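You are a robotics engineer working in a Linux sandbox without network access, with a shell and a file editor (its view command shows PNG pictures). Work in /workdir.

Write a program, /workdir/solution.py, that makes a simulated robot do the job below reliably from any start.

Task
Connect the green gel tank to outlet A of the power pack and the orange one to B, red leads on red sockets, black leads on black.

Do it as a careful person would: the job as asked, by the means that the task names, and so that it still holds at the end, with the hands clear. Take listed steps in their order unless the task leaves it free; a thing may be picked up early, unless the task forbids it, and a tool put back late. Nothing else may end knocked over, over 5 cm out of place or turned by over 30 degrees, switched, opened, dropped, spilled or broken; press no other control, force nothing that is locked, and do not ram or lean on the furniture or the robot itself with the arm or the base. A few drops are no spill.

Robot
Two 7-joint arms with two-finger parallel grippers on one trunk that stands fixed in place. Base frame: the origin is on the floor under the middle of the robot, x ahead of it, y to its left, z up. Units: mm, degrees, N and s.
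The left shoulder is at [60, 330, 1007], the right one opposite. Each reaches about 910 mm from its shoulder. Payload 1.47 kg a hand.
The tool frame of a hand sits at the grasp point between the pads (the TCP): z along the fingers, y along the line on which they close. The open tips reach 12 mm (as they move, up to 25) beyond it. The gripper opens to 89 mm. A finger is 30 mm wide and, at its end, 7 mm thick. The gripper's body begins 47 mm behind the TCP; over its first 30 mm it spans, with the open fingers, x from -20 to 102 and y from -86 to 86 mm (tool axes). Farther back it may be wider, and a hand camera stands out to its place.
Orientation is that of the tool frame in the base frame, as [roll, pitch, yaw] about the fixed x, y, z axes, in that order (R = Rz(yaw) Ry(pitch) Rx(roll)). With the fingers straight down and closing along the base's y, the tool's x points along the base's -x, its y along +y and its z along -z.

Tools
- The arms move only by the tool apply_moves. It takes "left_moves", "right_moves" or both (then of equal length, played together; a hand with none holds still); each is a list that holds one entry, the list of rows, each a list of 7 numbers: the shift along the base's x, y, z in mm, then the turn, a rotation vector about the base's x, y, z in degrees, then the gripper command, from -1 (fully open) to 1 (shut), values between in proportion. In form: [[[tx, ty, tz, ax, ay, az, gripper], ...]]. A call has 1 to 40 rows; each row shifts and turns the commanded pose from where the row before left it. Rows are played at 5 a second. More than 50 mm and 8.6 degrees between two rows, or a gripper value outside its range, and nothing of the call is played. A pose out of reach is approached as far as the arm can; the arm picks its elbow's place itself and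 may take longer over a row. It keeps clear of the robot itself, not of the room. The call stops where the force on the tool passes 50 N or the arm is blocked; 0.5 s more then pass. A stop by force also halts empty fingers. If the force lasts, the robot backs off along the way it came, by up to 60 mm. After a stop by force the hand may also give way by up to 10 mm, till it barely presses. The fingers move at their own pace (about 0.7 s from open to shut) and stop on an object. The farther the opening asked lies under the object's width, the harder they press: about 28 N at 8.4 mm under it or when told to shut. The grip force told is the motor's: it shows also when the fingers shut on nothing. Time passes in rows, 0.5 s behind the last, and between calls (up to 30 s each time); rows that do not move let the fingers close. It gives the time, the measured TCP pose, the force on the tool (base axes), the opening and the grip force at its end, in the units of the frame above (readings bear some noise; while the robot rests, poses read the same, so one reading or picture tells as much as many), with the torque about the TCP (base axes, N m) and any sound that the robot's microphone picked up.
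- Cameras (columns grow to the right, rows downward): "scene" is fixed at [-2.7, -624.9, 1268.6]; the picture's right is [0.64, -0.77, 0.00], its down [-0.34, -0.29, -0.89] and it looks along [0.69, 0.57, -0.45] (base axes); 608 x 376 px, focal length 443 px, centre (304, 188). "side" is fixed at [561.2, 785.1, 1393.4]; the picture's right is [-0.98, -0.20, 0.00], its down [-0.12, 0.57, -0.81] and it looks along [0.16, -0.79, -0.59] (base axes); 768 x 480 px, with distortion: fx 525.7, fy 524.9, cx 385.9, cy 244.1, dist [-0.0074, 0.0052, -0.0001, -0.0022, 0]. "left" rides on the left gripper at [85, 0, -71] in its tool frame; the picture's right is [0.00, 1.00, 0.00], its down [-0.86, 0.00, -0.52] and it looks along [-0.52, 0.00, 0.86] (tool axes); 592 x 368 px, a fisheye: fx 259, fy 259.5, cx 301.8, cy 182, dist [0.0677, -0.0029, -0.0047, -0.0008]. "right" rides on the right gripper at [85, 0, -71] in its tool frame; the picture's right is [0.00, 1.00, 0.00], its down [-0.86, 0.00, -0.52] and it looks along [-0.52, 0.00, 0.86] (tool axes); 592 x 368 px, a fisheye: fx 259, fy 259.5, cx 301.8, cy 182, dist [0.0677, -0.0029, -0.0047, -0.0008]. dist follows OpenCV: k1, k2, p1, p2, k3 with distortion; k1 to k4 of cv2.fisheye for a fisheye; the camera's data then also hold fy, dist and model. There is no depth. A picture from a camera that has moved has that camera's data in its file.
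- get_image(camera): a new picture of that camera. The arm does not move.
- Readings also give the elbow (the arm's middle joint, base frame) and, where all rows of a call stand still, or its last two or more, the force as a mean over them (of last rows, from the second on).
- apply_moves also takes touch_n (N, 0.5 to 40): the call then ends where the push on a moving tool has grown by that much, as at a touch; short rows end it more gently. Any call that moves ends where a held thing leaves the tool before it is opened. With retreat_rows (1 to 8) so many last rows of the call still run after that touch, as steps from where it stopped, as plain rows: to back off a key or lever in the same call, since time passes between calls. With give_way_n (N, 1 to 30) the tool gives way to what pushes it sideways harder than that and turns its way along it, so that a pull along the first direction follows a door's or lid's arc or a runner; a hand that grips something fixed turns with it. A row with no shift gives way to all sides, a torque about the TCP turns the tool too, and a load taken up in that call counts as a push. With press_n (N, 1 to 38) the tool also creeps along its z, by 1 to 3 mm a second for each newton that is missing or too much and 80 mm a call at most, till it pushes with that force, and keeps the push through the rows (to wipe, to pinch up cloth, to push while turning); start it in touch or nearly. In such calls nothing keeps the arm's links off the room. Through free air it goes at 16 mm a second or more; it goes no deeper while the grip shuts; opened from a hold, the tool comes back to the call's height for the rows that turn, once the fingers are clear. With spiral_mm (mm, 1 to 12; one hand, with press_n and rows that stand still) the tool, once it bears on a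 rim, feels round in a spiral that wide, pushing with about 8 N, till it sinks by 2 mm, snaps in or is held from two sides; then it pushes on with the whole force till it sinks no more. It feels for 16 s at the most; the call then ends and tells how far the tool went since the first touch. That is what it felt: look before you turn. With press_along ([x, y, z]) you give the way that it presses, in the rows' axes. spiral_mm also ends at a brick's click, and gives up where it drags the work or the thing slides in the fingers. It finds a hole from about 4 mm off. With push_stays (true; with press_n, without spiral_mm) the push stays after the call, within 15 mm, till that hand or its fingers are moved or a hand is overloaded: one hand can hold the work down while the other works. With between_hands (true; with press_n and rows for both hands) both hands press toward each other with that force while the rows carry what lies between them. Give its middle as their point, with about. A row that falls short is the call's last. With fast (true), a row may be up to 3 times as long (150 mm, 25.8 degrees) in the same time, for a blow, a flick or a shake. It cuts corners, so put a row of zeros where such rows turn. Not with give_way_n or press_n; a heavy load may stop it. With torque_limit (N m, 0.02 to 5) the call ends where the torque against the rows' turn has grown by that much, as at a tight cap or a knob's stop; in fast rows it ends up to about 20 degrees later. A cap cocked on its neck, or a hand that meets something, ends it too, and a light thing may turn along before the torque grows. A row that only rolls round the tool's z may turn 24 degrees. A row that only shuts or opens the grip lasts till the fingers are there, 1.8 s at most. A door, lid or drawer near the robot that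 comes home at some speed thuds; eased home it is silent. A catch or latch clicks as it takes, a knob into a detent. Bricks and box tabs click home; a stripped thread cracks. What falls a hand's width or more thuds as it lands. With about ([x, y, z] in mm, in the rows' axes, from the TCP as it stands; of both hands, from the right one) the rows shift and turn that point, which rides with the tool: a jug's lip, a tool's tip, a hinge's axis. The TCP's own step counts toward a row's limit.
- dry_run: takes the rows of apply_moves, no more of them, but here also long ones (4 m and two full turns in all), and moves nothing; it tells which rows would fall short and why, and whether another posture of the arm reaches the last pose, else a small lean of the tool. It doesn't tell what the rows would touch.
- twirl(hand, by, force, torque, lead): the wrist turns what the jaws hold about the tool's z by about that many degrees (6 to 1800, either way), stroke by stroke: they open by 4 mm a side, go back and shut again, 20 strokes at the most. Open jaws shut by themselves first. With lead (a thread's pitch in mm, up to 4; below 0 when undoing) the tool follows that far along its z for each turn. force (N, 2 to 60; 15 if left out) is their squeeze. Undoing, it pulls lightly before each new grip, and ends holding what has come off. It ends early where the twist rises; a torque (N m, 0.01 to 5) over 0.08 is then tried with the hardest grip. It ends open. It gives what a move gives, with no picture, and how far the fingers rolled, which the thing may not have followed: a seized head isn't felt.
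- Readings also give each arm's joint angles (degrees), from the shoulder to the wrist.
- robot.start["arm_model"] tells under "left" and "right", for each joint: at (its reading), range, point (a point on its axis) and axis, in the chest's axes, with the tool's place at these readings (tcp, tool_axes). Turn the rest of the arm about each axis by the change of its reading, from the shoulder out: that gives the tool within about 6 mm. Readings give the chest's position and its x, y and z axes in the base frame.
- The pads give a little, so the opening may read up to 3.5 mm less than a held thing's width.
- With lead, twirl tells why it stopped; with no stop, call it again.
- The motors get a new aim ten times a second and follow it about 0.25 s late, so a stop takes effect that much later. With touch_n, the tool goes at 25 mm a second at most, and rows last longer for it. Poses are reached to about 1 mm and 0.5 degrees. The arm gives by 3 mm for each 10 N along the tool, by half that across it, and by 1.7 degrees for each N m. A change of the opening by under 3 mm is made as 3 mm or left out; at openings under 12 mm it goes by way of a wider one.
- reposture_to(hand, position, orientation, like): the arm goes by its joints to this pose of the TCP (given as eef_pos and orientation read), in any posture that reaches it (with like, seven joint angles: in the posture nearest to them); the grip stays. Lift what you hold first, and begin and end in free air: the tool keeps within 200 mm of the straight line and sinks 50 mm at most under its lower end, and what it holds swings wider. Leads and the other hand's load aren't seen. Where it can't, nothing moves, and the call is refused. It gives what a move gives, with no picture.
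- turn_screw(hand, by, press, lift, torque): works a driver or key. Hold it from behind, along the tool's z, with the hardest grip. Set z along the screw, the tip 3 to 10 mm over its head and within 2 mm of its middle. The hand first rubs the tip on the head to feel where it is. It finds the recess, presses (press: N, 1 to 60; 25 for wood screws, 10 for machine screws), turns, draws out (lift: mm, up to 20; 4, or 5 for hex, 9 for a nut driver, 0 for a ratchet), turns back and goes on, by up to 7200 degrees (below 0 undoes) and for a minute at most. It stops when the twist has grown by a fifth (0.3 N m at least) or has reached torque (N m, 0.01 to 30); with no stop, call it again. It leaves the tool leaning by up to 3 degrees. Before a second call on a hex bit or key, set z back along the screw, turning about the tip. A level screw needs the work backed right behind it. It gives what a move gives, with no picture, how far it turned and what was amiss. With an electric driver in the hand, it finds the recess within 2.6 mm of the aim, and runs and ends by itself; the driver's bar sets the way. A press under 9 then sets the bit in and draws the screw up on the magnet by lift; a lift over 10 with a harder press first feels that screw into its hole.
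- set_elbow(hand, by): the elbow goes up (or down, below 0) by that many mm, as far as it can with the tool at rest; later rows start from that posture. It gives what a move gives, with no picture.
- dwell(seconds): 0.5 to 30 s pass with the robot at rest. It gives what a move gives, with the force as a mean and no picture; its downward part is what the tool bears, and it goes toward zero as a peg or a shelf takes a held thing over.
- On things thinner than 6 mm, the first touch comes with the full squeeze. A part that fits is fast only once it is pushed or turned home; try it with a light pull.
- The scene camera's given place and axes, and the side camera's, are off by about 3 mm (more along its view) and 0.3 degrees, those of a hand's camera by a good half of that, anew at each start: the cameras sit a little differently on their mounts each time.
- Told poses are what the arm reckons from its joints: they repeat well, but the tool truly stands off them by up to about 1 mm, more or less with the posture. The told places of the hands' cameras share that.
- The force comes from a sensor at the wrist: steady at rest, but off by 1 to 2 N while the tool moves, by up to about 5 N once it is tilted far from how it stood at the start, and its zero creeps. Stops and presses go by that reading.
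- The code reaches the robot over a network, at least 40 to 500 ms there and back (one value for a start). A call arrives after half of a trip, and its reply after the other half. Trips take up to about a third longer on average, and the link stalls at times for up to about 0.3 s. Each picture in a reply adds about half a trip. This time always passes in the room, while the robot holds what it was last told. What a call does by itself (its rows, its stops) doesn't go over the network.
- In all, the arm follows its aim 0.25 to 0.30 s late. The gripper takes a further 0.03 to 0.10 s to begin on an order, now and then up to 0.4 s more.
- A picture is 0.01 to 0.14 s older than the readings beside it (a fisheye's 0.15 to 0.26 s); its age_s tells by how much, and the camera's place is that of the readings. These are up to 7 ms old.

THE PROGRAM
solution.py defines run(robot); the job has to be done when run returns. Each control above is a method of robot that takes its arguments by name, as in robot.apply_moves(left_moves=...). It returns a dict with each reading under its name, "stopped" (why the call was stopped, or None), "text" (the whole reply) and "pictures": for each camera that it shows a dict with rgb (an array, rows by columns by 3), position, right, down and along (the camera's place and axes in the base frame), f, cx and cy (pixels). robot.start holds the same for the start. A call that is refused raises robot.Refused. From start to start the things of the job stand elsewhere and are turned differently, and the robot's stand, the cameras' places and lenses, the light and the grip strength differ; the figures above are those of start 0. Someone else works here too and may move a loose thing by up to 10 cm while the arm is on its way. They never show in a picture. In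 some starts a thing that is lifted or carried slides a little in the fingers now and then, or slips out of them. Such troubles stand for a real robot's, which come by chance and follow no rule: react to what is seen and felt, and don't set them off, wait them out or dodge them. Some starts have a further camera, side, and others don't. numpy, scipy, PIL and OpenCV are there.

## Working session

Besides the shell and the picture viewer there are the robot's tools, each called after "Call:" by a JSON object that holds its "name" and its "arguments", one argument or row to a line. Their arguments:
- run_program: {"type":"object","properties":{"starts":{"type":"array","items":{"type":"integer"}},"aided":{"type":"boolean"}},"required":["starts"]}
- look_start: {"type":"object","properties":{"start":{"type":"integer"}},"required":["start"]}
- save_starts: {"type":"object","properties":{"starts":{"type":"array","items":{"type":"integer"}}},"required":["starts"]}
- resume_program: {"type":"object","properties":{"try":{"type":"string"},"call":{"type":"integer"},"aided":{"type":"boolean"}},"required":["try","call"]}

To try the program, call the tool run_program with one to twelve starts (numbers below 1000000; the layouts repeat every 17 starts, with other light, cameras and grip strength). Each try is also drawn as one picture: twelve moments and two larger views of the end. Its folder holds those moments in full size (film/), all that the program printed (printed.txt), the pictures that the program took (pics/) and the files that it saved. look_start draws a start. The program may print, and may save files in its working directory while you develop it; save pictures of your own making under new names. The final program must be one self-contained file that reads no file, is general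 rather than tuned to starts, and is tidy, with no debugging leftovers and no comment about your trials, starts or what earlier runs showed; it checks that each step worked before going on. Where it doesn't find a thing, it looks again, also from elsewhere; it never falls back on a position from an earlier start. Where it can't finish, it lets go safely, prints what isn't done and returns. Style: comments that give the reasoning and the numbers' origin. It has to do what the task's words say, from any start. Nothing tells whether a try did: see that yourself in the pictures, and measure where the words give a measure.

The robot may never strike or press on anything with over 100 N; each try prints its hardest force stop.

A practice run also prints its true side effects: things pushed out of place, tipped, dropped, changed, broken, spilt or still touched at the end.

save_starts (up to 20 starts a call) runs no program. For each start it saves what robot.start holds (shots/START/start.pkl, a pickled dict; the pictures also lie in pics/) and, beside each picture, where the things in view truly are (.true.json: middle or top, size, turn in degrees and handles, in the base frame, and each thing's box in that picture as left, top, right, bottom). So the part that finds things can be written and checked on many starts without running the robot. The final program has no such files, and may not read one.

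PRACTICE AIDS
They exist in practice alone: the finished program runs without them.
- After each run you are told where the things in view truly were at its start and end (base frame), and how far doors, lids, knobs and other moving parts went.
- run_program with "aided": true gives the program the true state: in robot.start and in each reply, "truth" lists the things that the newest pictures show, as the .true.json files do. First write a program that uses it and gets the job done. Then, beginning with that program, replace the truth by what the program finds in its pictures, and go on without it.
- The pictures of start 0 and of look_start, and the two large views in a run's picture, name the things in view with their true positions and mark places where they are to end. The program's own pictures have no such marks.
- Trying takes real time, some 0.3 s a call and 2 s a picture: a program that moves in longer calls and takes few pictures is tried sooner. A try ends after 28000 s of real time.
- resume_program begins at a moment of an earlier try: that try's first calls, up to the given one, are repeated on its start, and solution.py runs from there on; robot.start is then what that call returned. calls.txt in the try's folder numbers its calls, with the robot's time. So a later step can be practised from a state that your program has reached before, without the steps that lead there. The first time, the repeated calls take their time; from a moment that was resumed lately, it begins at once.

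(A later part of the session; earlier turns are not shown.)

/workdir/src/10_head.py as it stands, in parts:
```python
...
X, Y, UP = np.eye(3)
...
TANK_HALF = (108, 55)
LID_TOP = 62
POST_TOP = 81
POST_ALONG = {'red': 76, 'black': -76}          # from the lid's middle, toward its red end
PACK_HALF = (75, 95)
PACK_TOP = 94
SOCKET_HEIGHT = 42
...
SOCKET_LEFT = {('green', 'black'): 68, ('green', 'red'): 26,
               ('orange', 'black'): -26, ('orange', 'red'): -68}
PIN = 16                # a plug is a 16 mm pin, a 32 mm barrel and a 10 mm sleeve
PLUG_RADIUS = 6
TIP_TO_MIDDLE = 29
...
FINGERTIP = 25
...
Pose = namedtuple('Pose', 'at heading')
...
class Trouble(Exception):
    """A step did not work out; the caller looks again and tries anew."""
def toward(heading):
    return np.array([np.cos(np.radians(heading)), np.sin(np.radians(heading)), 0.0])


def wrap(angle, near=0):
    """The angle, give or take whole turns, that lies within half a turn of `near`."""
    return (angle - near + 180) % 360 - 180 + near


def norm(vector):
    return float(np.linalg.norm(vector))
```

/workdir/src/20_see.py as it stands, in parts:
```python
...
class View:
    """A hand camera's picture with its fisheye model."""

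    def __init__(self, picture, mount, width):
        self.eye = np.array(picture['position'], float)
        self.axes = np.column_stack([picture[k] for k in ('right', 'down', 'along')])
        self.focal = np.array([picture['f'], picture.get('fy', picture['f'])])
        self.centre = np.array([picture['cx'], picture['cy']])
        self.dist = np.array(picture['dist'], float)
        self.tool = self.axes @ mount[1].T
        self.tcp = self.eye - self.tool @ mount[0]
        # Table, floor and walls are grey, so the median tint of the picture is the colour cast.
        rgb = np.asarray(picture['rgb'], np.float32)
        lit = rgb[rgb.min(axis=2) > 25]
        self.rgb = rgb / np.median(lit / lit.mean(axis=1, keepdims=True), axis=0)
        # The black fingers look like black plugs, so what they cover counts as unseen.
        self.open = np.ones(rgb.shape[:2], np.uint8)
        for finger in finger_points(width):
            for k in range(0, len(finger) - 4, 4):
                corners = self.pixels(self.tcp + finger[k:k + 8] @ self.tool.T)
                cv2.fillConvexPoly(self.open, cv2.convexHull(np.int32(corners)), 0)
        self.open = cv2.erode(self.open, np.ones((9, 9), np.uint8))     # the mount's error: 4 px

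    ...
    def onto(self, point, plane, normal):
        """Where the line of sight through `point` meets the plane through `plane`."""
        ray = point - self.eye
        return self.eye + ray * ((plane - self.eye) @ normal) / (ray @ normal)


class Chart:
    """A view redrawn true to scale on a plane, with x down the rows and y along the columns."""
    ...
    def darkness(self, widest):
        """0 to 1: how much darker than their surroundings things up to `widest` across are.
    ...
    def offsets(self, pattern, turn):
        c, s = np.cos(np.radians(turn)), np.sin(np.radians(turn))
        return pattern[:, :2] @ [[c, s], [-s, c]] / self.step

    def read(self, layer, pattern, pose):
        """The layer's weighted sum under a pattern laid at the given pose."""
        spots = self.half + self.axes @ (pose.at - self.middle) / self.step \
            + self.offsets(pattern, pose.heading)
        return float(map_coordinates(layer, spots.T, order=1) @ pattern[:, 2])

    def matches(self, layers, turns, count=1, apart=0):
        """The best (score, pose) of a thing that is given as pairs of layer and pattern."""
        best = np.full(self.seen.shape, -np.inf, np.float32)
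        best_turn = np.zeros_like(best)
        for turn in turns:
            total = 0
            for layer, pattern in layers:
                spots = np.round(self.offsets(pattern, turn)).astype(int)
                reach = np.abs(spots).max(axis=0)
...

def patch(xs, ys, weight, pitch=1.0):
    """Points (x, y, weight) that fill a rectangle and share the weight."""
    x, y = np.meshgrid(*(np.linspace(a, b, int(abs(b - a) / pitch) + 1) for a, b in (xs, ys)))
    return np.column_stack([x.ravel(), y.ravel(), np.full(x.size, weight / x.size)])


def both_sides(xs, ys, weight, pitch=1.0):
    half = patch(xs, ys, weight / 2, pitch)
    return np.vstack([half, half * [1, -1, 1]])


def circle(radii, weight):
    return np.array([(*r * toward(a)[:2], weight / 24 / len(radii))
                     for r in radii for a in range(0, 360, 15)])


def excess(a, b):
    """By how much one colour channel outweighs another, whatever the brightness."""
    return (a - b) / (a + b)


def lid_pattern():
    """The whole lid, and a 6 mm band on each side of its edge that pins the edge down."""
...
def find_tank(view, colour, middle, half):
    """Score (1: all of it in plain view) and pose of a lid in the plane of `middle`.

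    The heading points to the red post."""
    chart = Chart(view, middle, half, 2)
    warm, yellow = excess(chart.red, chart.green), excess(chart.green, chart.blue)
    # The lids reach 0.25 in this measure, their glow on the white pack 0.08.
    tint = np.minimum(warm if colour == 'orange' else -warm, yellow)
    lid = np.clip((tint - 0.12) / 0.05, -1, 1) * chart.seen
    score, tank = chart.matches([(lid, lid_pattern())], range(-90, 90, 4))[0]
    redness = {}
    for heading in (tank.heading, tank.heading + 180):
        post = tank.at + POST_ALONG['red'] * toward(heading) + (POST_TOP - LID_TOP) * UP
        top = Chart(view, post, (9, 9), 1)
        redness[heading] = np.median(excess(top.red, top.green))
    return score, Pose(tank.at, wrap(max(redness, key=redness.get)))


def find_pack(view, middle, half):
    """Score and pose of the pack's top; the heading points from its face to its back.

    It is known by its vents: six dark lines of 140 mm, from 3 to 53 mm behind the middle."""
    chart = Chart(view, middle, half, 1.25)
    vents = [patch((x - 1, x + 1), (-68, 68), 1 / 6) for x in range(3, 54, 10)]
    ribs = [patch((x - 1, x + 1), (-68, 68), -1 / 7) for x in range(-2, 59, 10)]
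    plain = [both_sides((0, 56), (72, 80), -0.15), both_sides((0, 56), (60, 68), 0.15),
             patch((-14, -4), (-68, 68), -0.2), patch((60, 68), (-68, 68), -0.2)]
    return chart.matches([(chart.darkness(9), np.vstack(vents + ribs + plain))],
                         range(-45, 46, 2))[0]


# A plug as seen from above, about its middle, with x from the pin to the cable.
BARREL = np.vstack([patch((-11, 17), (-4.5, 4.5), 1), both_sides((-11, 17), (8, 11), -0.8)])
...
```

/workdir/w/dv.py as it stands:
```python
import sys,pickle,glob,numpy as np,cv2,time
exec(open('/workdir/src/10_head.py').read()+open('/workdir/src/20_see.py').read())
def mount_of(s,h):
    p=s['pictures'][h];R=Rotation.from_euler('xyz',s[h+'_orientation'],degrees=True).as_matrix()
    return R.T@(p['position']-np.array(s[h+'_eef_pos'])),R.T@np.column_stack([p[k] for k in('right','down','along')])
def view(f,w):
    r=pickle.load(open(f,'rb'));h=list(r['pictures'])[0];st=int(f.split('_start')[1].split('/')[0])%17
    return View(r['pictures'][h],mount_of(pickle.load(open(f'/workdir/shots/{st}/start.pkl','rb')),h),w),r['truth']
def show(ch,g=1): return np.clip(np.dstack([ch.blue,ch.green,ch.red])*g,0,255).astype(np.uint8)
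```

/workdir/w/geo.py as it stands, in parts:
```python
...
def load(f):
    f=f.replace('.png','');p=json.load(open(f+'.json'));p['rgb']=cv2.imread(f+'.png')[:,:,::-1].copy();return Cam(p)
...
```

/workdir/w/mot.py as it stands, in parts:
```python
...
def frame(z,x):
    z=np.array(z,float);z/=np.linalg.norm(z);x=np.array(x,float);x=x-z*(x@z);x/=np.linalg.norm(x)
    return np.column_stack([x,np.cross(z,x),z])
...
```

```bash
cd /workdir; python3 - <<'E'
s=open('src/20_see.py').read()
a=s.index("    def matches(");b=s.index("def patch(")
s=s[:a]+'''    def response(self, layer, pattern, turn):
        """What `read` gives at every pixel."""
        spots = np.round(self.offsets(pattern, turn)).astype(int)
        reach = np.abs(spots).max(axis=0)
        kernel = np.zeros(2 * reach + 1, np.float32)
        np.add.at(kernel, tuple((spots + reach).T), pattern[:, 2])
        return cv2.filter2D(np.float32(layer), -1, kernel, borderType=cv2.BORDER_CONSTANT)

    def matches(self, parts, turns=(0,), apart=10):
        """Yields (score, pose) of a thing, the best first.

        Its parts are pairs of layer and pattern.  The weakest part gives the score, so that all
        of them have to be there; all together then settle the pose."""
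        best = np.full(self.seen.shape, -np.inf, np.float32)
        best_turn = np.zeros_like(best)
        for turn in turns:
            weakest = np.min([self.response(*part, turn) for part in parts], axis=0)
            best_turn[weakest > best] = turn
            best = np.maximum(best, weakest)

        def pose(x):
            return Pose(self.middle + x[:2] @ self.axes, x[2] if len(turns) > 1 else turns[0])

        while True:
            peak = np.unravel_index(best.argmax(), best.shape)
            start = np.r_[(peak - self.half) * self.step, best_turn[peak]]
            simplex = start + np.vstack([np.zeros(3), np.diag([self.step, self.step, 3])])
            fit = minimize(lambda x: -sum(self.read(*part, pose(x)) for part in parts), start,
                           method='Nelder-Mead', options={'initial_simplex': simplex, 'maxfev': 200})
            yield float(best[peak]), pose(fit.x)
            cv2.circle(best, (int(peak[1]), int(peak[0])), int(apart / self.step), -9, -1)


'''+s[b:]
s=s.replace("chart.matches([(lid, lid_pattern())], range(-90, 90, 4))[0]","next(chart.matches([(lid, lid_pattern())], range(-90, 90, 4)))")
s=s.replace("""    return chart.matches([(chart.darkness(9), np.vstack(vents + ribs + plain))],
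                         range(-45, 46, 2))[0]""","""    return next(chart.matches([(chart.darkness(9), np.vstack(vents + ribs + plain))],
                              np.arange(-45, 46, 1.5)))""")
a=s.index("# A plug as seen")
s=s[:a]+'''# A plug as seen from above, about its middle, with x from the pin to the cable: a dark barrel with
# light flanks that ends at the pin and goes on as a thin cable, and the pin's yellow.
BARREL = np.vstack([patch((-11, 17), (-4.5, 4.5), 1), both_sides((-11, 17), (8, 11), -0.8),
                    both_sides((-26, -15), (3.5, 6), -0.3), patch((20, 40), (-1.5, 1.5), 0.2),
                    both_sides((26, 40), (5, 8), -0.2)])
BRASS = np.vstack([patch((-27, -15), (-1.2, 1.2), 1), both_sides((-27, -15), (4, 6), -1)])
FINGER_ROOM = both_sides((-10, 23), (8.5, 19), 1)


def find_plugs(view, middle, half):
    """The free plugs that lie in the level plane through `middle`, the plainest first."""
    chart = Chart(view, middle, half, 1)
    dark = chart.darkness(25)
    brass = np.clip(excess(np.minimum(chart.red, chart.green), chart.blue), 0, 0.3) * chart.seen
    plugs = []
    # A barrel scores about 0.6, and a pin 0.1 from as far as the survey is made.
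    for score, pose in chart.matches([(dark, BARREL), (5 * brass, BRASS)], range(-180, 180, 10), 11):
        if score < 0.2 or len(plugs) == 12:
            return plugs
        redness = chart.read(excess(chart.red, chart.green), patch((-9, 15), (-3, 3), 1), pose)
        if chart.read(dark, BARREL, pose) > 0.42 and all(norm(pose.at - p.at) > 9 for p in plugs):
            plugs.append(Plug(*pose, 'red' if redness > 0.25 else 'black', score,
                              chart.read(np.float32(dark > 0.4), FINGER_ROOM, pose)))


def find_hole(view, guess, inward):
    """Score, place and colour of the empty socket near `guess`, on a face square to `inward`.

    Its mouth is a light ring, 2.9 mm in radius, round a dark hole."""
    across = view.tool[:, 1] - inward * (view.tool[:, 1] @ inward)
    across /= norm(across)
    chart = Chart(view, guess, (22, 18), 0.3, (np.cross(inward, across), across))
    light = np.log(cv2.GaussianBlur(chart.green + chart.blue, (0, 0), 1))
    # Every sixth of the ring has to be lighter than both sides of it, which no edge or letter is.
    sixths = [np.vstack([arc([2.6, 2.9, 3.2], start, 1), arc(beside, start, -1)])
              for start in range(0, 360, 60) for beside in ([0.6, 1.2], [4.6, 5.2])]
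    score, hole = next(chart.matches([(light, sixth) for sixth in sixths]))
    redness = chart.read(excess(chart.red, chart.green), arc([5, 6], 0, 1, 360), hole)
    return score, hole.at, 'red' if redness > 0.25 else 'black'


def find_tip(view, guess):
    """Score and place of the held pin's tip, both it and `guess` in the tool frame.

    One view leaves its depth open: it is taken to lie at the guess's tool z."""
    chart = Chart(view, view.tcp + view.tool @ guess, (24, 8), 0.3, view.tool.T[:2])
    # Brass mirrors what is round it, but is always warmer than what it is seen against.
    warmth = excess(chart.red, chart.blue)
    end = np.vstack([patch((0.3, 4), (-1, 1), 1, 0.5), patch((-4, -0.3), (-1, 1), -1, 0.5)])
    sides = [np.vstack([patch((2, 7), (-1, 1), 1, 0.5), patch((2, 7), ys, -1, 0.5)])
             for ys in ((3, 4), (-4, -3))]
    score, tip = next(chart.matches([(warmth, part) for part in (end, end, *sides)]))
    return score, view.tool.T @ (tip.at - view.tcp)


def find_fingertips(view, width):
    """Score and seen place (tool frame) of each fingertip's corner nearest to camera and gap."""
    found = []
    for side in (-1, 1):
        corner = np.array([15, side * width / 2, FINGERTIP])
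        chart = Chart(view, view.tcp + view.tool @ corner, (20, 18), 0.3, view.tool.T[:2])
        edges = [np.vstack([patch((-2, -0.3), (1, 5), -1, 0.5), patch((0.3, 2), (1, 5), 1, 0.5)]),
                 np.vstack([patch((-8, -1), (0.3, 2), -1, 0.5), patch((-8, -1), (-2, -0.3), 1, 0.5)])]
        light = np.log(chart.green)
        score, seen = next(chart.matches([(light, edge * [1, side, 1]) for edge in edges]))
        found.append((score, view.tool.T @ (seen.at - view.tcp)))
    return found


'''
a=s.index("def circle(");b=s.index("def excess(")
s=s[:a]+'''def arc(radii, start, weight, span=60):
    points = [r * toward(a)[:2] for r in radii for a in range(start, start + span, 15)]
    return np.column_stack([points, np.full(len(points), weight / len(points))])


'''+s[b:]
s=s.replace("return cv2.filter2D(np.float32(layer), -1, kernel, borderType=cv2.BORDER_CONSTANT)","return cv2.filter2D(np.float32(layer), -1, kernel, borderType=cv2.BORDER_REPLICATE)")
open('src/20_see.py','w').write(s)
E
cat >> w/t7.py <<'E'
if what=='cal':
  for f in sorted(glob.glob('runs/008_*/*_near?.pkl')):
    v,T=view(f,22);F=find_fingertips(v,22)
    p=min(find_plugs(v,[v.tcp[0]+25,v.tcp[1],746],(100,100)),key=lambda p:norm(p.at-v.tcp-25*v.tool[:,0]));t=min([t for t in T if 'plug' in t['name']],key=lambda t:norm(p.at-t['centre']))
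    print(f[9:-4].replace('start','').ljust(17),*['%.2f %s'%(s,q[:2]) for s,q in F],'mid',(F[0][1]+F[1][1])[:2]/2-[15,0],'plug err',(v.tool.T@(p.at-t['centre']))[:2])
E
python3 w/t7.py cal;python3 w/t7.py hole | awk 'NR%3==1 || /^3\//'
```

```text
1/left_near0      0.94 [ 10.8 -11. ] 1.03 [10.8 12. ] mid [-4.2  0.5] plug err [-2.8  0.5]
1/left_near1      1.15 [ 10.8 -11.1] 1.11 [10.8 12.2] mid [-4.2  0.5] plug err [-2.1  0.4]
1/right_near0     1.23 [ 15.  -11.3] 1.00 [15.3 11.6] mid [0.2 0.1] plug err [ 0.5 -2. ]
1/right_near1     1.09 [ 15.1 -11.3] 0.93 [15.3 11.6] mid [0.2 0.2] plug err [ 1.3 -1.5]
11/left_near0     1.01 [12.9 -8.9] 0.93 [13.  14.5] mid [-2.   2.8] plug err [-1.9  3.7]
11/left_near1     1.04 [12.9 -9. ] 0.91 [12.9 14.3] mid [-2.1  2.7] plug err [-2.5  3.4]
11/right_near0    0.66 [14.4 -9.8] 0.80 [14.7 13.8] mid [-0.4  2. ] plug err [0.2 1.6]
11/right_near1    1.31 [14.4 -9.6] 1.21 [14.4 13.7] mid [-0.6  2. ] plug err [0.3 2.2]
12/left_near0     0.56 [ 11.7 -13.8] 0.88 [11.4 10.4] mid [-3.4 -1.7] plug err [-0.9 -3.4]
12/left_near1     0.57 [ 11.4 -13. ] 0.49 [28.5 19.4] mid [5.  3.2] plug err [-2.  -2.3]
12/right_near0    1.20 [ 14.7 -12.2] 1.11 [14.7 11.6] mid [-0.3 -0.3] plug err [ 2.2 -0.1]
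12/right_near1    1.13 [ 14.8 -12.2] 1.09 [14.7 11.6] mid [-0.3 -0.3] plug err [2.3 0.9]
14/left_near0     1.00 [ 11.4 -14.6] 1.00 [11.4 10.7] mid [-3.6 -2. ] plug err [-0.2 -2.9]
14/left_near1     0.96 [ 11.5 -14.7] 1.01 [11.4 10.7] mid [-3.6 -2. ] plug err [-0.2 -2.4]
14/right_near0    1.27 [ 14.1 -13.4] 1.17 [14.1  9.8] mid [-0.9 -1.8] plug err [ 0.9 -1.5]
14/right_near1    1.20 [ 14.1 -13.4] 1.10 [14.1  9.8] mid [-0.9 -1.8] plug err [ 1.  -1.1]
15/left_near0     0.97 [ 14.8 -11. ] 0.99 [15. 13.] mid [-0.1  1. ] plug err [1.7 0.7]
15/left_near1     0.86 [ 14.9 -11. ] 0.62 [15.  13.1] mid [-0.  1.] plug err [0.7 0.6]
15/right_near0    0.55 [ 14.9 -12.2] 0.85 [14.8 11.6] mid [-0.1 -0.3] plug err [1.9 0.7]
15/right_near1    1.13 [ 14.7 -12.3] 1.02 [14.7 11.7] mid [-0.3 -0.3] plug err [2.1 2.2]
16/left_near0     0.89 [ 15.9 -10.3] 0.94 [15.6 13.1] mid [0.8 1.4] plug err [1.3 1.3]
16/left_near1     1.02 [ 15.6 -10.1] 1.00 [15.6 13.2] mid [0.6 1.5] plug err [1.7 2.3]
16/right_near0    1.38 [ 16.2 -12.5] 1.09 [16.2 10.9] mid [ 1.2 -0.8] plug err [ 0.9 -0.3]
16/right_near1    1.14 [ 16.2 -12.6] 0.94 [16.2 11. ] mid [ 1.2 -0.8] plug err [ 2.1 -0. ]
2/left_near0      1.02 [ 14.3 -12.2] 0.99 [14.1 11.7] mid [-0.8 -0.3] plug err [1.7 1.5]
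2/left_near1      0.87 [ 14.4 -12.2] 0.64 [14.1 11.7] mid [-0.7 -0.2] plug err [ 1.9 -0.3]
2/right_near0     1.28 [ 15.  -13.7] 1.29 [14.7 10.1] mid [-0.1 -1.8] plug err [-0.8 -3. ]
2/right_near1     1.32 [ 15.  -13.7] 0.93 [15.  10.4] mid [-0.  -1.6] plug err [-0.9 -2.2]
4/left_near0      0.62 [ 12.  -13.7] 0.50 [28.8 19.9] mid [5.4 3.1] plug err [-0.9 -2.7]
4/left_near1      1.08 [ 12.  -13.7] 0.73 [36.1 29.3] mid [9.  7.8] plug err [-1.1 -2.2]
4/right_near0     0.50 [12.9 -9.6] 0.54 [12.6 12.7] mid [-2.2  1.6] plug err [ 0.1 -0.5]
4/right_near1     0.51 [ 12.3 -11.3] 0.82 [12.6 12.2] mid [-2.5  0.4] plug err [-0.9 -0.4]
6/left_near0      0.60 [ 16.2 -10.4] 0.40 [28.1 12.7] mid [7.2 1.2] plug err [ 2.8 -0.1]
6/left_near1      1.04 [ 16.2 -10.7] 1.02 [16.2 12.6] mid [1.2 0.9] plug err [ 2.4 -0.3]
6/right_near0     1.39 [ 13.8 -12.5] 1.26 [13.8  9.8] mid [-1.2 -1.4] plug err [-1.6 -0.3]
6/right_near1     1.34 [ 13.8 -12.5] 1.24 [13.8  9.8] mid [-1.2 -1.3] plug err [-1.7 -0.4]
7/left_near0      0.88 [ 10.8 -11. ] 0.58 [10.8 12.2] mid [-4.2  0.6] plug err [-3.9  0. ]
7/left_near1      1.02 [ 10.8 -11.3] 0.92 [10.8 12.2] mid [-4.2  0.5] plug err [-4.2 -0.2]
7/right_near0     0.72 [ 27.  -20.3] 0.62 [16.9 11. ] mid [ 6.9 -4.6] plug err [2.7 0.4]
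7/right_near1     1.25 [ 16.8 -11.9] 1.24 [17.2 11.3] mid [ 2.  -0.3] plug err [2.6 0.6]
9/left_near0      1.00 [ 14.7 -11.9] 1.03 [14.5 10.8] mid [-0.4 -0.5] plug err [ 0.6 -0.9]
9/left_near1      0.71 [ 14.7 -11.9] 0.53 [14.7 11. ] mid [-0.3 -0.4] plug err [ 0.9 -2.2]
9/right_near0     1.31 [ 13.8 -11.9] 1.08 [13.8 11.2] mid [-1.2 -0.3] plug err [-0.5 -1.7]
9/right_near1     0.73 [ 36.1 -28.8] 0.70 [13.8 11. ] mid [ 9.9 -8.9] plug err [-0.1 -0.7]
1/left_hoverblack    0.57 [ 0.6 -1.9] black   tip 0.08 [-30.6  -3.3  20.5]
1/right_hoverblack   0.26 [-2.3  2.3] black   tip 0.10 [-43.6  -5.1  20.5]
11/left_hoverblack   0.61 [ 2.8 -1.3] black   tip 0.05 [-28.7  -0.9  20.5]
11/right_hoverblack  0.29 [0.6 0.9] black   tip 0.15 [-46.1  -3.8  20.5]
12/left_hoverred     0.43 [-2.  -0.1] red   tip 0.07 [-59.8   4.6  20.5]
12/right_hoverred    0.18 [ 0.1 -1.1] red   tip 0.05 [-50.9   6.2  20.5]
14/left_packhover    0.47 [-2. -1.] black   tip 0.03 [-49.7   3.5  20.5]
15/left_hoverblack   0.42 [0.8 2.5] black   tip 0.05 [-21.6  -3.1  20.5]
15/right_hoverblack  0.28 [-1.  -1.4] black   tip 0.07 [-48.2  -5.1  20.5]
16/left_hoverred     0.35 [0.9 2.1] red   tip 0.10 [-59.8  -4.6  20.5]
16/right_hoverred    0.23 [0.9 0.5] red   tip 0.08 [-48.2   6.2  20.5]
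2/left_packhover     0.42 [-2.5  1.2] black   tip 0.02 [-47.   -6.4  20.5]
4/left_hoverblack    0.57 [-3.  -2.1] black   tip 0.01 [-52.   -4.1  20.5]
4/right_hoverblack   0.23 [ 0.7 -2.1] black   tip 0.10 [-51.1  -4.6  20.5]
6/left_hoverred      0.44 [0.2 2.6] red   tip 0.11 [-11.2  -0.4  20.5]
6/right_hoverred     0.27 [-1.5  3.1] red   tip 0.06 [-41.4   1.   20.5]
7/left_packhover     0.57 [ 1.6 -0.2] black   tip 0.03 [-52.   -5.5  20.5]
9/left_hoverblack    0.43 [0.3 0.8] black   tip 0.06 [-24.7  -5.5  20.5]
9/right_hoverblack   0.34 [-1.4 -3.4] black   tip 0.08 [-51.5  -5.1  20.5]
3/006_hover          0.41 [-0.7 -1.6] red   tip 0.27 [-39.5  -0.3  20.5]
3/016_hover          0.19 [-2.5 -1.2] red   tip 0.22 [-40.8  -0.9  20.5]
3/025_hover          0.50 [-1.1 -3.5] black   tip 0.23 [-39.1  -1.3  20.5]
3/035_hover          0.03 [14.4  5.6] black   tip 0.13 [-40.4  -1.1  20.5]
3/044_hover          0.25 [2.2 1.4] red   tip 0.24 [-38.1   2.2  20.5]
3/054_hover          0.31 [1.1 0.2] red   tip 0.26 [-37.1   2.1  20.5]
3/063_hover          0.28 [1.3 1.1] black   tip 0.42 [-36.6   2.   20.5]
3/073_hover          0.47 [ 2.1 -1. ] black   tip 0.22 [-36.7   1.9  20.5]
3/005_held           -0.00 [ 11.9 -23.1] black   tip 0.20 [-27.5   3.3  20.5]
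3/014_held           0.01 [ -8.3 -12.5] black   tip 0.19 [-39.3  -0.8  20.5]
3/024_held           0.00 [ -8.6 -12.7] black   tip 0.19 [-40.2  -0.8  20.5]
3/033_held           -0.00 [ 18.6 -14.4] black   tip 0.02 [-16.3  -4.1  20.5]
3/043_held           -0.00 [ -4.7 -12.6] black   tip 0.21 [-36.2   1.9  20.5]
3/052_held           0.01 [  4.5 -16. ] black   tip 0.20 [-35.7   2.   20.5]
3/062_held           -0.00 [  7.9 -23.1] black   tip 0.20 [-35.8   2.1  20.5]
3/071_held           0.01 [-14.7 -11.4] black   tip 0.20 [-35.8   2.   20.5]
```

```bash
cd /workdir; df -h . | tail -1; ls runs/007_start3/pics | head -8; du -sh runs/007_start3; grep -o "\] [A-Za-z][^[]*\[" runs/00[3-7]*/printed.txt | grep -v "\] None\|\] F\|\] w" | cut -d: -f2- | sed 's/[0-9.]\+/N/g' | sort | uniq -c | sort -rn | head; grep -h -i "short\|reach" runs/00[2-8]*/printed.txt | cut -c1-330 | sed 's/.*\] //' | sort | uniq -c | sort -rn | head -8; grep -h PUSH runs/007_start3/printed.txt | cut -c1-90 | sed -n '1,24p'
```

```text
/dev/vda        252G  1.8G   80G   3% /
000_left.json
000_left.png
000_right.json
000_right.png
000_scene.json
000_scene.png
000_side.json
000_side.png
79M	runs/007_start3
     17 ] stopped in row N (left hand): the force on the tool changed by as much as was asked; the commanded pose now lies on the row's line, as far along as the tool got [
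     10 ] stopped in row N (right hand): the force on the tool changed by as much as was asked; the commanded pose now lies on the row's line, as far along as the tool got [
      5 ] snap [
      4 ] stopped in row N (left hand): the force on the tool passed its limit at N N (the readings are from after the stop); the commanded pose is now the measured one [
      1 ] stopped in row N (left hand): it sank and bears again, or is held from two sides; the commanded pose is now the measured one [
      1 -75 every row is in reach ['stopped', 'text', 'every row is in reach', 'pictures']
      1 -55 every row is in reach ['stopped', 'text', 'every row is in reach', 'pictures']
      1 -30 every row is in reach ['stopped', 'text', 'every row is in reach', 'pictures']
   PUSH f 2 adv 1 depth 1.2 F [ 0.9 -0.4  0.5] None [([721.0, 40.0, 787.0], -90.0)]
   PUSH f 2 adv 2.5 depth 3.8 F [ 1.6 -1.4  2.6] None [([721.0, 40.0, 787.0], -90.0)]
   PUSH f 2 adv 2.5 depth 5.0 F [ 3.6  0.2 -0.6] None [([721.0, 40.0, 787.0], -90.0)]
   PUSH f 2 adv 2.5 depth 7.1 F [ 3.8  0.2 -0.5] None [([721.0, 40.0, 787.0], -90.0)]
   PUSH f 2 adv 2.5 depth 8.3 F [ 3.7 -0.1 -0.7] None [([721.0, 40.0, 787.0], -90.0)]
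   PUSH f 2 adv 2.5 depth 9.5 F [ 5.   0.4 -1.2] None [([721.0, 40.0, 787.0], -90.0)]
   PUSH f 6 adv 0.5 depth 10.1 F [ 7.1  0.8 -2. ] None [([721.0, 40.0, 787.0], -90.0)]
   PUSH f 10 adv 0.5 depth 10.7 F [ 9.2 -0.5  1. ] None [([721.0, 40.0, 787.0], -90.0)]
   PUSH f 14 adv 0.5 depth 12.1 F [13.1  0.  -0.6] None [([721.0, 40.0, 787.0], -90.0)]
   PUSH f 14 adv 2.5 depth 15.2 F [11.8 -1.2  1.3] snap [([721.0, 40.0, 787.0], -90.0)]
   PUSH f 2 adv 1 depth 0.5 F [ 0.  -0.2 -0.1] None [([721.0, 40.0, 787.0], -90.0)]
   PUSH f 2 adv 2.5 depth 2.3 F [ 2.2 -1.4  2. ] None [([721.0, 40.0, 787.0], -90.0)]
   PUSH f 2 adv 2.5 depth 4.9 F [ 2.8 -0.2  1.4] None [([721.0, 40.0, 787.0], -90.0)]
   PUSH f 2 adv 2.5 depth 6.3 F [ 3.4  0.3 -0.8] None [([721.0, 40.0, 787.0], -90.0)]
   PUSH f 2 adv 2.5 depth 8.9 F [3.2 0.  0.1] None [([721.0, 40.0, 787.0], -90.0)]
   PUSH f 2 adv 2.5 depth 10.2 F [ 4.4  0.3 -1.3] None [([721.0, 40.0, 787.0], -90.0)]
   PUSH f 6 adv 0.5 depth 10.6 F [6.8 0.4 0.2] None [([721.0, 40.0, 787.0], -90.0)]
   PUSH f 10 adv 0.5 depth 11.5 F [ 8.9  0.4 -0.5] None [([721.0, 40.0, 787.0], -90.0)]
   PUSH f 10 adv 2.5 depth 13.9 F [10.7  0.5 -0.6] None [([721.0, 40.0, 787.0], -90.0)]
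   PUSH f 10 adv 2.5 depth 15.8 F [10.7  0.8  0.1] snap [([721.0, 40.0, 787.0], -90.0)]
   PUSH f 2 adv 1 depth 1.0 F [ 0.5 -0.2 -0.2] None [([721.0, 40.0, 787.0], -90.0)]
   PUSH f 2 adv 2.5 depth 4.6 F [ 2.1 -0.1 -0.4] None [([721.0, 40.0, 787.0], -90.0)]
   PUSH f 2 adv 2.5 depth 7.6 F [ 1.8  0.2 -0.8] None [([721.0, 40.0, 787.0], -90.0)]
   PUSH f 2 adv 2.5 depth 9.4 F [ 3.3  0.  -0.3] None [([721.0, 40.0, 787.0], -90.0)]
```

```bash
cd /workdir; python3 - <<'E'
s=open('src/20_see.py').read()
s=s.replace('''    def __init__(self, picture, mount, width):
        self.eye''','''    def __init__(self, picture, mount, shift, width):
        """`mount` is the camera's told place and axes on the tool, `shift` what it is off by."""
        self.eye''')
s=s.replace('''        self.tcp = self.eye - self.tool @ mount[0]
''','''        self.tcp = self.eye - self.tool @ mount[0]
        self.eye += self.tool @ shift
''')
s=s.replace("np.ones((9, 9), np.uint8))     # the mount's error: 4 px","np.ones((7, 7), np.uint8))     # and 3 px of blur")
s=s.replace('''    score, tip = next(chart.matches([(warmth, part) for part in (end, end, *sides)]))
    return score, view.tool.T @ (tip.at - view.tcp)
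''','''    for score, seen in chart.matches([(warmth, part) for part in (end, end, *sides)], apart=2):
        tip = view.tool.T @ (seen.at - view.tcp)
        if abs(tip[1]) < 2 or score < 0:                # the jaws hold the plug in their middle
            return score, tip
''')
a=s.index("def find_fingertips")
s=s[:a]+'''def find_camera_shift(view, width):
    """Score, and the shift of the camera on its mount that makes it see the fingertips in place.

    A camera sits up to 4 mm off, which would use up the play between the jaws and a plug."""
    middle = np.array([13.8, 0, FINGERTIP])     # of the fingertips' corners on the camera's side
    chart = Chart(view, view.tcp + view.tool @ middle, (9, 22), 0.3, view.tool.T[:2])
    end = np.vstack([patch((-2, -0.3), (2, 5), -1, 0.5), patch((0.3, 2), (2, 5), 1, 0.5)])
    pad = np.vstack([patch((-8, -1), (1, 2.7), -1, 0.5), patch((-8, -1), (-1.3, 0.4), 1, 0.5)])
    edges = [(edge + [0, width / 2, 0]) * [1, side, 1] for edge in (end, pad) for side in (-1, 1)]
    score, seen = next(chart.matches([(np.log(chart.green), edge) for edge in edges]))
    return score, middle - view.tool.T @ (seen.at - view.tcp)


def nearest_point(*sights):
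    """The point nearest to some (eye, point) lines of sight, and by how much they miss it."""
    across = [np.eye(3) - np.outer(p - eye, p - eye) / norm(p - eye) ** 2 for eye, p in sights]
    point = np.linalg.solve(sum(across), sum(m @ eye for m, (eye, _) in zip(across, sights)))
    return point, sum(norm(m @ (point - eye)) for m, (eye, _) in zip(across, sights))


'''
open('src/20_see.py','w').write(s)
E
cat > src/30_hand.py <<'E'
# ---------------------------------------------------------------------------------------- moving

def tool_axes(angles):
    """The tool's axes for (heading, pitch, roll).

    At zero the fingers point down and tool x, the camera's side, lies along the heading.  Pitch
    raises tool x; roll turns about it and swings the fingers to the left."""
    heading, pitch, roll = angles
    return Rotation.from_euler('ZYX', [heading, -pitch, roll], degrees=True).as_matrix() * [1, -1, -1]


def turn_between(a, b):
    return Rotation.from_matrix(b @ a.T).as_rotvec(degrees=True)


class Hand:
    """One arm.  Its heading counts whole turns, as the wrist cannot go round and round."""

    # N m per radian, fitted to how the tool gave under known loads.
    JOINT_STIFFNESS = np.array([1400, 1200, 750, 750, 1000, 550, 1e9])

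    def __init__(self, robot, name):
        self.robot, self.name, self.side = robot, name, 1 if name == 'left' else -1
        self.reading = robot.start
        self.model = robot.start['arm_model'][name]
        self.chest = np.array(robot.start['chest position'], float)
        picture = robot.start['pictures'][name]
        self.mount = (self.axes.T @ (picture['position'] - self.tcp),
                      self.axes.T @ np.column_stack([picture[k] for k in ('right', 'down', 'along')]))
        self.camera_shift = np.zeros(3)
        self.opening = JAWS
        self.angles = np.zeros(3)
        self.tip = None                 # of the held plug's pin, in the tool frame
        self.snapped = False

    def read(self, what):
        return np.array(self.reading[f'{self.name}_{what}'], float)

    @property
    def tcp(self):
        return self.read('eef_pos')

    @property
    def axes(self):
        return Rotation.from_euler('xyz', self.read('orientation'), degrees=True).as_matrix()

    @property
    def wrench(self):
        return np.r_[self.read('wrist_force'), self.read('torque')]

    def bearing(self, point):
        """Heading from the shoulder to a point; the last joint turns 175 deg either way of it."""
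        x, y, _ = point - self.chest - self.model['point'][0]
        return np.degrees(np.arctan2(y, x))

    def look(self):
        picture = self.robot.get_image(camera=self.name)['pictures'][self.name]
        return View(picture, self.mount, self.camera_shift, float(self.read('gripper_width')))

    def play(self, steps, **options):
        """Plays (shift, turn) steps and tells whether something stopped them."""
        rows = [[*map(float, step), 1 - 2 * self.opening / 89] for step in steps]
        for first in range(0, len(rows), 40):
            try:
                self.reading = self.robot.apply_moves(
                    **{f'{self.name}_moves': [rows[first:first + 40]]}, **options)
            except self.robot.Refused as refusal:
                raise Trouble(f'a move was refused ({refusal})') from None
            self.snapped |= 'snap' in str(self.reading.get('heard'))
            if self.reading['stopped']:
                return True
        return False

    def grip(self, opening):
        self.opening = opening
        self.play([np.zeros(6)])

    def travel(self, way, step, **options):
        """Follows (position, angles) waypoints, None for unchanged; tells whether it was stopped."""
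        at, axes, angles = self.tcp, self.axes, self.angles
        steps, passed = [], [angles]
        for goal, goal_angles in way:
            goal = at if goal is None else np.array(goal, float)
            goal_angles = angles if goal_angles is None else np.array(goal_angles, float)
            count = int(max(norm(goal - at) / step, np.abs(goal_angles - angles).sum() / 8)) + 1
            for between in np.linspace(angles, goal_angles, count + 1)[1:]:
                turn = turn_between(axes, tool_axes(between))
                parts = int(norm(turn) / 8.5) + 1
                steps += [np.r_[(goal - at) / count, turn] / parts] * parts
                axes = tool_axes(between)
                passed.append(between)
            at, angles = goal, goal_angles
        # Two rows at rest let the arm catch up, since a picture is older than its reply.
        stopped = self.play(steps + [np.zeros(6)] * 2 * (not options), **options)
        astray = norm(turn_between(self.axes, axes)) > 6 or norm(self.tcp - at) > 15
        self.angles = angles if not stopped and not astray else \
            min(passed, key=lambda a: norm(turn_between(self.axes, tool_axes(a))))
        if astray and not stopped:
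            raise Trouble('a pose is out of reach')
        return stopped

    def go(self, *way, step=40):
        """A move through free air."""
        if self.travel(way, step):
            raise Trouble(f'the {self.name} arm was stopped: {self.reading["stopped"]}')

    def settle(self, at, angles=None, step=10):
        """A move through free air that ends within 0.4 mm."""
        for _ in range(3):
            self.go((at, angles), step=step)
            if norm(self.tcp - at) < 0.4:
                break

    def feel(self, at, newtons=3, step=5):
        """A slow move that ends at a touch; tells whether there was one."""
        return self.travel([(at, None)], step, touch_n=newtons)

    def unwind(self, at, angles):
        """Goes by the joints into the plain posture: elbow on top and forearm not rolled.

        Left to itself the elbow drifts, and from there the wrist may fold the wrong way."""
        bearing = self.bearing(at)
        like = [-self.side * bearing, 5, 0, 110, 0, 55, self.side * (angles[0] - bearing)]
        orientation = Rotation.from_matrix(tool_axes(angles)).as_euler('xyz', degrees=True)
        try:
            self.reading = self.robot.reposture_to(hand=self.name, position=[*map(float, at)],
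                                                   orientation=[*map(float, orientation)],
                                                   like=[*map(float, like)])
        except self.robot.Refused:
            return False
        if norm(turn_between(self.axes, tool_axes(angles))) > 6:
            return False
        self.angles = np.array(angles, float)
        return True

    def compliance(self):
        """How far the tool gives (mm, deg) under a wrench (N, N m) in the present posture."""
        turn, shift, points, directions = np.eye(3), self.chest, [], []
        for point, axis, zero, angle in zip(*(np.array(self.model[k]) for k in ('point', 'axis', 'at')),
                                            self.read('joint angles')):
            points.append(turn @ point + shift)
            directions.append(turn @ axis)
            joint = Rotation.from_rotvec(axis * (angle - zero), degrees=True).as_matrix()
            turn, shift = turn @ joint, shift + turn @ (point - joint @ point)
        jacobian = np.hstack([np.cross(directions, self.tcp - points) / 1000, directions]).T
        give = jacobian / self.JOINT_STIFFNESS @ jacobian.T * np.repeat([1000, 57.3], 3)[:, None]
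        # The tool's own give: 0.29 mm/N along the fingers, 0.19 across, 1.66 deg per N m.
        give[:3, :3] += 0.19 * np.eye(3) + 0.10 * np.outer(self.axes[:, 2], self.axes[:, 2])
        give[3:, 3:] += 1.66 * np.eye(3)
        return give

    def bear(self, push, point, rest, advance=np.zeros(3)):
        """Makes a point of the tool push with just this force, square and with no side load.

        The arm gives about 1 mm/N, and not along the load: a plain push would bind a pin in its
        socket.  So the command leads by the give to come.  `rest` is the wrench in free air."""
        lever, square = self.axes @ point, tool_axes(self.angles)
        wanted = -np.r_[push, np.cross(lever / 1000, push)]
        step = self.compliance() @ (self.wrench - rest - wanted)
        step += np.r_[advance + lever - square @ point, turn_between(self.axes, square)]
        count = max(3, int(norm(step[:3]) / 4))
        return self.play([step / count] * count)

    def unload(self, point, rest):
        for _ in range(2):
            self.bear(np.zeros(3), point, rest)

    def holds_plug(self):
        # The barrel is 12 mm thick; the pads give up to 3.5, and a cable beside it adds up to 3.
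        return self.opening == 0 and 8.5 < self.read('gripper_width') < 15.5


E
cat > src/40_job.py <<'E'
# --------------------------------------------------------------------------------------- the job

Socket = namedtuple('Socket', 'tank colour on_pack')


def box_distance(points, pose, half, top):
    """How far points lie outside a box that stands on the table; below zero inside."""
    along, across = toward(pose.heading), toward(pose.heading + 90)
    out = np.column_stack([np.abs((points - pose.at) @ along) - half[0],
                           np.abs((points - pose.at) @ across) - half[1], points[:, 2] - top])
    return np.linalg.norm(np.maximum(out, 0), axis=1) + np.minimum(out.max(axis=1), 0)


def gripper_points():
    """Points on the outside of the gripper, its jaws ready for a plug, in the tool frame."""
    points = [np.linspace(finger[k], finger[k + 4], 6)
              for finger in finger_points(JAWS) for k in range(len(finger) - 4)]
    points.append([(104, y, -69) for y in (-25, 25)] + [(-54, y, -84) for y in (-30, 30)])
    return np.vstack(points)            # the last are the camera and the box on the other side


class Job:
    GRIPPER = gripper_points()
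    TANK_ROLL = 55          # the fingers point this far inward at a post, clear of the arm's line
    HOVER = 25              # from nearer than this the pin hides the socket's ring

    def __init__(self, robot):
        self.hands = [Hand(robot, 'left'), Hand(robot, 'right')]
        self.table = None
        self.table_touched = False
        self.pack = None
        self.tanks = {}
        self.tank_of = {}
        self.seated = set()

    # ------------------------------------------------------------------------ where things are

    def level(self, point, height):
        return np.array([point[0], point[1], self.table + height])

    def mouth(self, socket):
        """The middle of a socket's mouth, and the way into it."""
        if socket.on_pack:
            inward, left = toward(self.pack.heading), toward(self.pack.heading + 90)
            at = self.pack.at - PACK_HALF[0] * inward + SOCKET_LEFT[socket[:2]] * left
            return self.level(at, SOCKET_HEIGHT), inward
        tank = self.tanks[socket.tank]
        return self.level(tank.at + POST_ALONG[socket.colour] * toward(tank.heading), POST_TOP), -UP

    def clearance(self, points):
        """The least distance from these points to the pack, the tanks and the seated plugs."""
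        boxes = [(self.pack, PACK_HALF, PACK_TOP)]
        for name, tank in self.tanks.items():
            boxes.append((tank, TANK_HALF, LID_TOP))
            for colour in POST_ALONG:
                post = Socket(name, colour, False)
                boxes.append((Pose(self.mouth(post)[0], tank.heading), (13, 13),
                              POST_TOP + 45 * (post in self.seated)))
        for socket in self.seated:
            if socket.on_pack:
                at, inward = self.mouth(socket)
                boxes.append((Pose(at - 21 * inward, self.pack.heading), (21, 6), SOCKET_HEIGHT + 6))
        return min(box_distance(points, pose, half, self.table + top).min()
                   for pose, half, top in boxes)

    def room(self, at, angles):
        return self.clearance(at + self.GRIPPER @ tool_axes(angles).T)

    def track_tank(self, view, name):
        """Follows a tank, which may have been moved by up to 10 cm; tells whether it was seen."""
        known = self.tanks[name]
        score, tank = find_tank(view, name, self.level(known.at, LID_TOP), (230, 180))
        if score > 0.4:
            self.tanks[name] = Pose(tank.at, known.heading + wrap(2 * (tank.heading - known.heading)) / 2)
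        return score > 0.4

    def track_pack(self, view):
        score, pack = find_pack(view, self.level(self.pack.at, PACK_TOP), (190, 200))
        if score > 0.17:
            self.pack = pack
        return score > 0.17

    # ------------------------------------------------------------------------------ first look

    def home_pose(self, hand):
        """Beside the pack and over the leads: from there a camera sees all of its side."""
        if self.pack is None:
            return hand.chest + [540, 320 * hand.side, 30], (0, 20, 0)
        return self.level(self.pack.at + [-120, 320 * hand.side, 0], 280), (0, 20, 0)

    def go_home(self, hand):
        at, angles = self.home_pose(hand)
        if norm(hand.tcp - at) > 5 or norm(hand.angles - angles) > 1:
            hand.go(([*hand.tcp[:2], max(hand.tcp[2], at[2] - 30)], None), (at, angles))
        joints = hand.read('joint angles')
        if max(abs(joints[2]), abs(joints[4])) > 30 or abs(joints[6]) > 60:
            hand.unwind(at, angles)

    def get_ready(self):
        """Sets the hands beside the work, checks their cameras and finds the bench's things."""
        for hand in self.hands:
            wound = hand.bearing(hand.tcp) + hand.side * hand.read('joint angles')[6]
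            hand.angles[0] = wrap(np.degrees(np.arctan2(*hand.axes[1::-1, 0])), wound)
            hand.go(([hand.tcp[0], self.home_pose(hand)[0][1], hand.tcp[2] + 20], None))
        for shift in ((0, 0, 0), (60, 0, 40), (-60, 80, 40), (0, -80, 40)):
            views = []
            for hand in self.hands:
                at, angles = self.home_pose(hand)
                hand.go((at + shift, angles))
                views.append(hand.look())
            if self.find_things(views):
                break
        else:
            raise Trouble('the tanks and the pack were not all found')
        for hand in self.hands:
            self.go_home(hand)
            # Pitched by 36 deg the camera sees the fingertips against the light table under them.
            for ahead in (60, 120):
                hand.go((self.home_pose(hand)[0] + ahead * X, (0, 36, 0)))
                score, shift = find_camera_shift(hand.look(), float(hand.read('gripper_width')))
                if score > 0.4 and norm(shift) < 7:
                    hand.camera_shift = shift
                    break
            self.go_home(hand)
        self.find_things([hand.look() for hand in self.hands])

    def find_things(self, views):
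        """Finds both tanks, the pack between them and the table's height in a view of each side."""
        def best_tank(view, names, heights):
            return max(((*find_tank(view, name, [*view.tcp[:2] + [80, 0], z], (280, 330)), name)
                        for name in names for z in heights), key=lambda found: found[0])

        # A lid has its true size only in a chart at its true height.
        lids = [best_tank(view, ('green', 'orange'), view.tcp[2] - np.arange(150, 330, 25))
                for view in views]
        if min(score for score, _, _ in lids) < 0.4 or lids[0][2] == lids[1][2]:
            return False
        # The two views of the pack's top then give the height to a few millimetres.
        top = (lids[0][1].at + lids[1][1].at) / 2 + (PACK_TOP - LID_TOP) * UP
        for _ in range(2):
            packs = [find_pack(view, top, (220, 200)) for view in views]
            top, miss = nearest_point(*((view.eye, pack.at) for view, (_, pack) in zip(views, packs)))
        if min(score for score, _ in packs) < 0.17 or miss > 12:
            return False
        self.table = top[2] - PACK_TOP
        self.pack = Pose(top, np.mean([pack.heading for _, pack in packs]))
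        for hand, view, (_, _, name) in zip(self.hands, views, lids):
            self.tank_of[hand] = name
            self.tanks[name] = best_tank(view, [name], [self.table + LID_TOP])[1]
        return True

    # ---------------------------------------------------------------------------- taking a plug

    def free_plugs(self, view, colour, middle, half):
        """Plugs of a colour, without those that would lie behind something solid."""
        return [plug for plug in find_plugs(view, middle, half) if plug.colour == colour
                and self.clearance(np.linspace(plug.at, view.eye, 60)[1:]) > 0]

    def grasp_pose(self, hand, plug):
        """TCP and angles for a plug, and the room that they leave.

        Beside a tank the hand leans away about the plug's axis; past 20 deg the lower finger
        would stand on the table with the plug out of the jaws."""
        heading = wrap(plug.heading, hand.bearing(plug.at))
        options = []
        for roll in sorted(range(-20, 21, 2), key=abs):
            lean = np.radians(abs(roll))
            depth = FINGERTIP - (PLUG_RADIUS - (JAWS / 2 + 7) * np.sin(lean)) / np.cos(lean)
            angles = (heading, 0, roll)
            # 6.5 mm behind the plug's middle the 30 mm pads end 4.5 mm short of the pin.
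            at = plug.at - tool_axes(angles) @ [-6.5, 0, depth]
            options.append((at, angles, min(self.room(at, angles), 5)))
        return max(options, key=lambda option: option[2])

    def spot_plug(self, hand, colour):
        """Looks over this hand's side, from elsewhere if need be, for the handiest free plug."""
        self.go_home(hand)
        home, angles = self.home_pose(hand)
        for ahead, outward in ((0, 0), (110, 40), (-70, 100), (-40, -170)):
            if ahead:
                hand.go((home + [ahead, outward * hand.side, 0], angles))
            view = hand.look()
            self.track_tank(view, self.tank_of[hand])
            self.track_pack(view)
            for height in (0, LID_TOP, PACK_TOP):
                middle = self.level(view.tcp + 70 * X, height + PLUG_RADIUS)
                plugs = [plug for plug in self.free_plugs(view, colour, middle, (260, 330))
                         if hand.side * (plug.at[1] - self.pack.at[1]) > -PACK_HALF[1]
                         and (not height or self.clearance(plug.at[None] - 8 * UP) < 0)]
                if plugs:
                    # The inner plug goes first: the other is then left well clear of the tank.
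                    def cost(plug):
                        _, (_, _, roll), room = self.grasp_pose(hand, plug)
                        return (hand.side * plug.at[1] + 600 * plug.crowd + 30 * (5 - room)
                                + 10 * max(abs(roll) - 10, 0) + 500 * max(0.35 - plug.score, 0))
                    return min(plugs, key=cost)
        raise Trouble(f'no free {colour} plug was found')

    def close_look(self, hand, plug):
        """The plug as seen from two places close above it, which also tells its height."""
        for _ in range(3):
            sights = []
            for aside, above in ((60 * hand.side, 150), (0, 110)):
                angles = (wrap(plug.heading, hand.bearing(plug.at)), 0, 0)
                at = plug.at - 25 * toward(plug.heading) + [0, aside, above]
                while self.room(at, angles) < 20:
                    at[2] += 10
                hand.go((at, angles))
                view = hand.look()
                seen = self.free_plugs(view, plug.colour, plug.at, (130, 130))
                if not seen:
                    raise Trouble('the plug is not where it was seen')
                plug = min(seen, key=lambda other: norm(other.at - plug.at))
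                sights.append((view.eye, plug.at))
            point, miss = nearest_point(*sights)
            if miss < 3 and abs(point[2] - plug.at[2]) < 9:
                return plug
            if miss < 3 and point[2] > self.table:
                plug = plug._replace(at=point)
        raise Trouble('two views of the plug do not agree')

    def pick_up(self, hand, colour):
        plug = self.close_look(hand, self.spot_plug(hand, colour))
        at, angles, room = self.grasp_pose(hand, plug)
        if room < 0:
            raise Trouble('there is no room for the fingers at the plug')
        down = tool_axes(angles)[:, 2]
        hand.go((at - 85 * down, angles))
        blocked = hand.feel(at - 14 * down)
        if not blocked:
            hand.settle(at - 14 * down)
            blocked = not hand.feel(at + 9 * down, step=2)
        # What the fingertips touch is the table, or a cable that lies 4 mm thick on it.
        early = (at - hand.tcp) @ down
        if blocked or early > 7:
            raise Trouble('the fingers did not come down beside the plug')
        on_table = plug.at[2] < self.table + 15 and not angles[2]
        if on_table and (early < 0 or not self.table_touched and plug.crowd < 0.02):
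            self.table, self.table_touched, early = self.table - early, True, 0
        hand.play([np.r_[-down, 0, 0, 0]])
        depth = (plug.at - at) @ down + (early if early > 2 else 0) + 1.5
        hand.grip(0)
        if not hand.holds_plug():
            raise Trouble('the fingers shut on no plug')
        hand.tip = np.array([-6.5 - TIP_TO_MIDDLE, 0, depth])
        hand.go((hand.tcp - 40 * down, None), step=10)
        self.check_hold(hand, hand.look())
        hand.go((self.level(hand.tcp, max(hand.tcp[2] - self.table, 130)), None), step=20)

    def check_hold(self, hand, view):
        """Makes sure that the plug is still between the fingers, and notes where its tip is."""
        score, tip = find_tip(view, hand.tip)
        if not hand.holds_plug() or score < 0.1:
            raise Trouble('the plug is not seen in the fingers')
        hand.tip = tip

    def put_down(self, hand):
        """Lays the held plug on the table beside the tank, where it can be taken again."""
        tank = self.tanks[self.tank_of[hand]]
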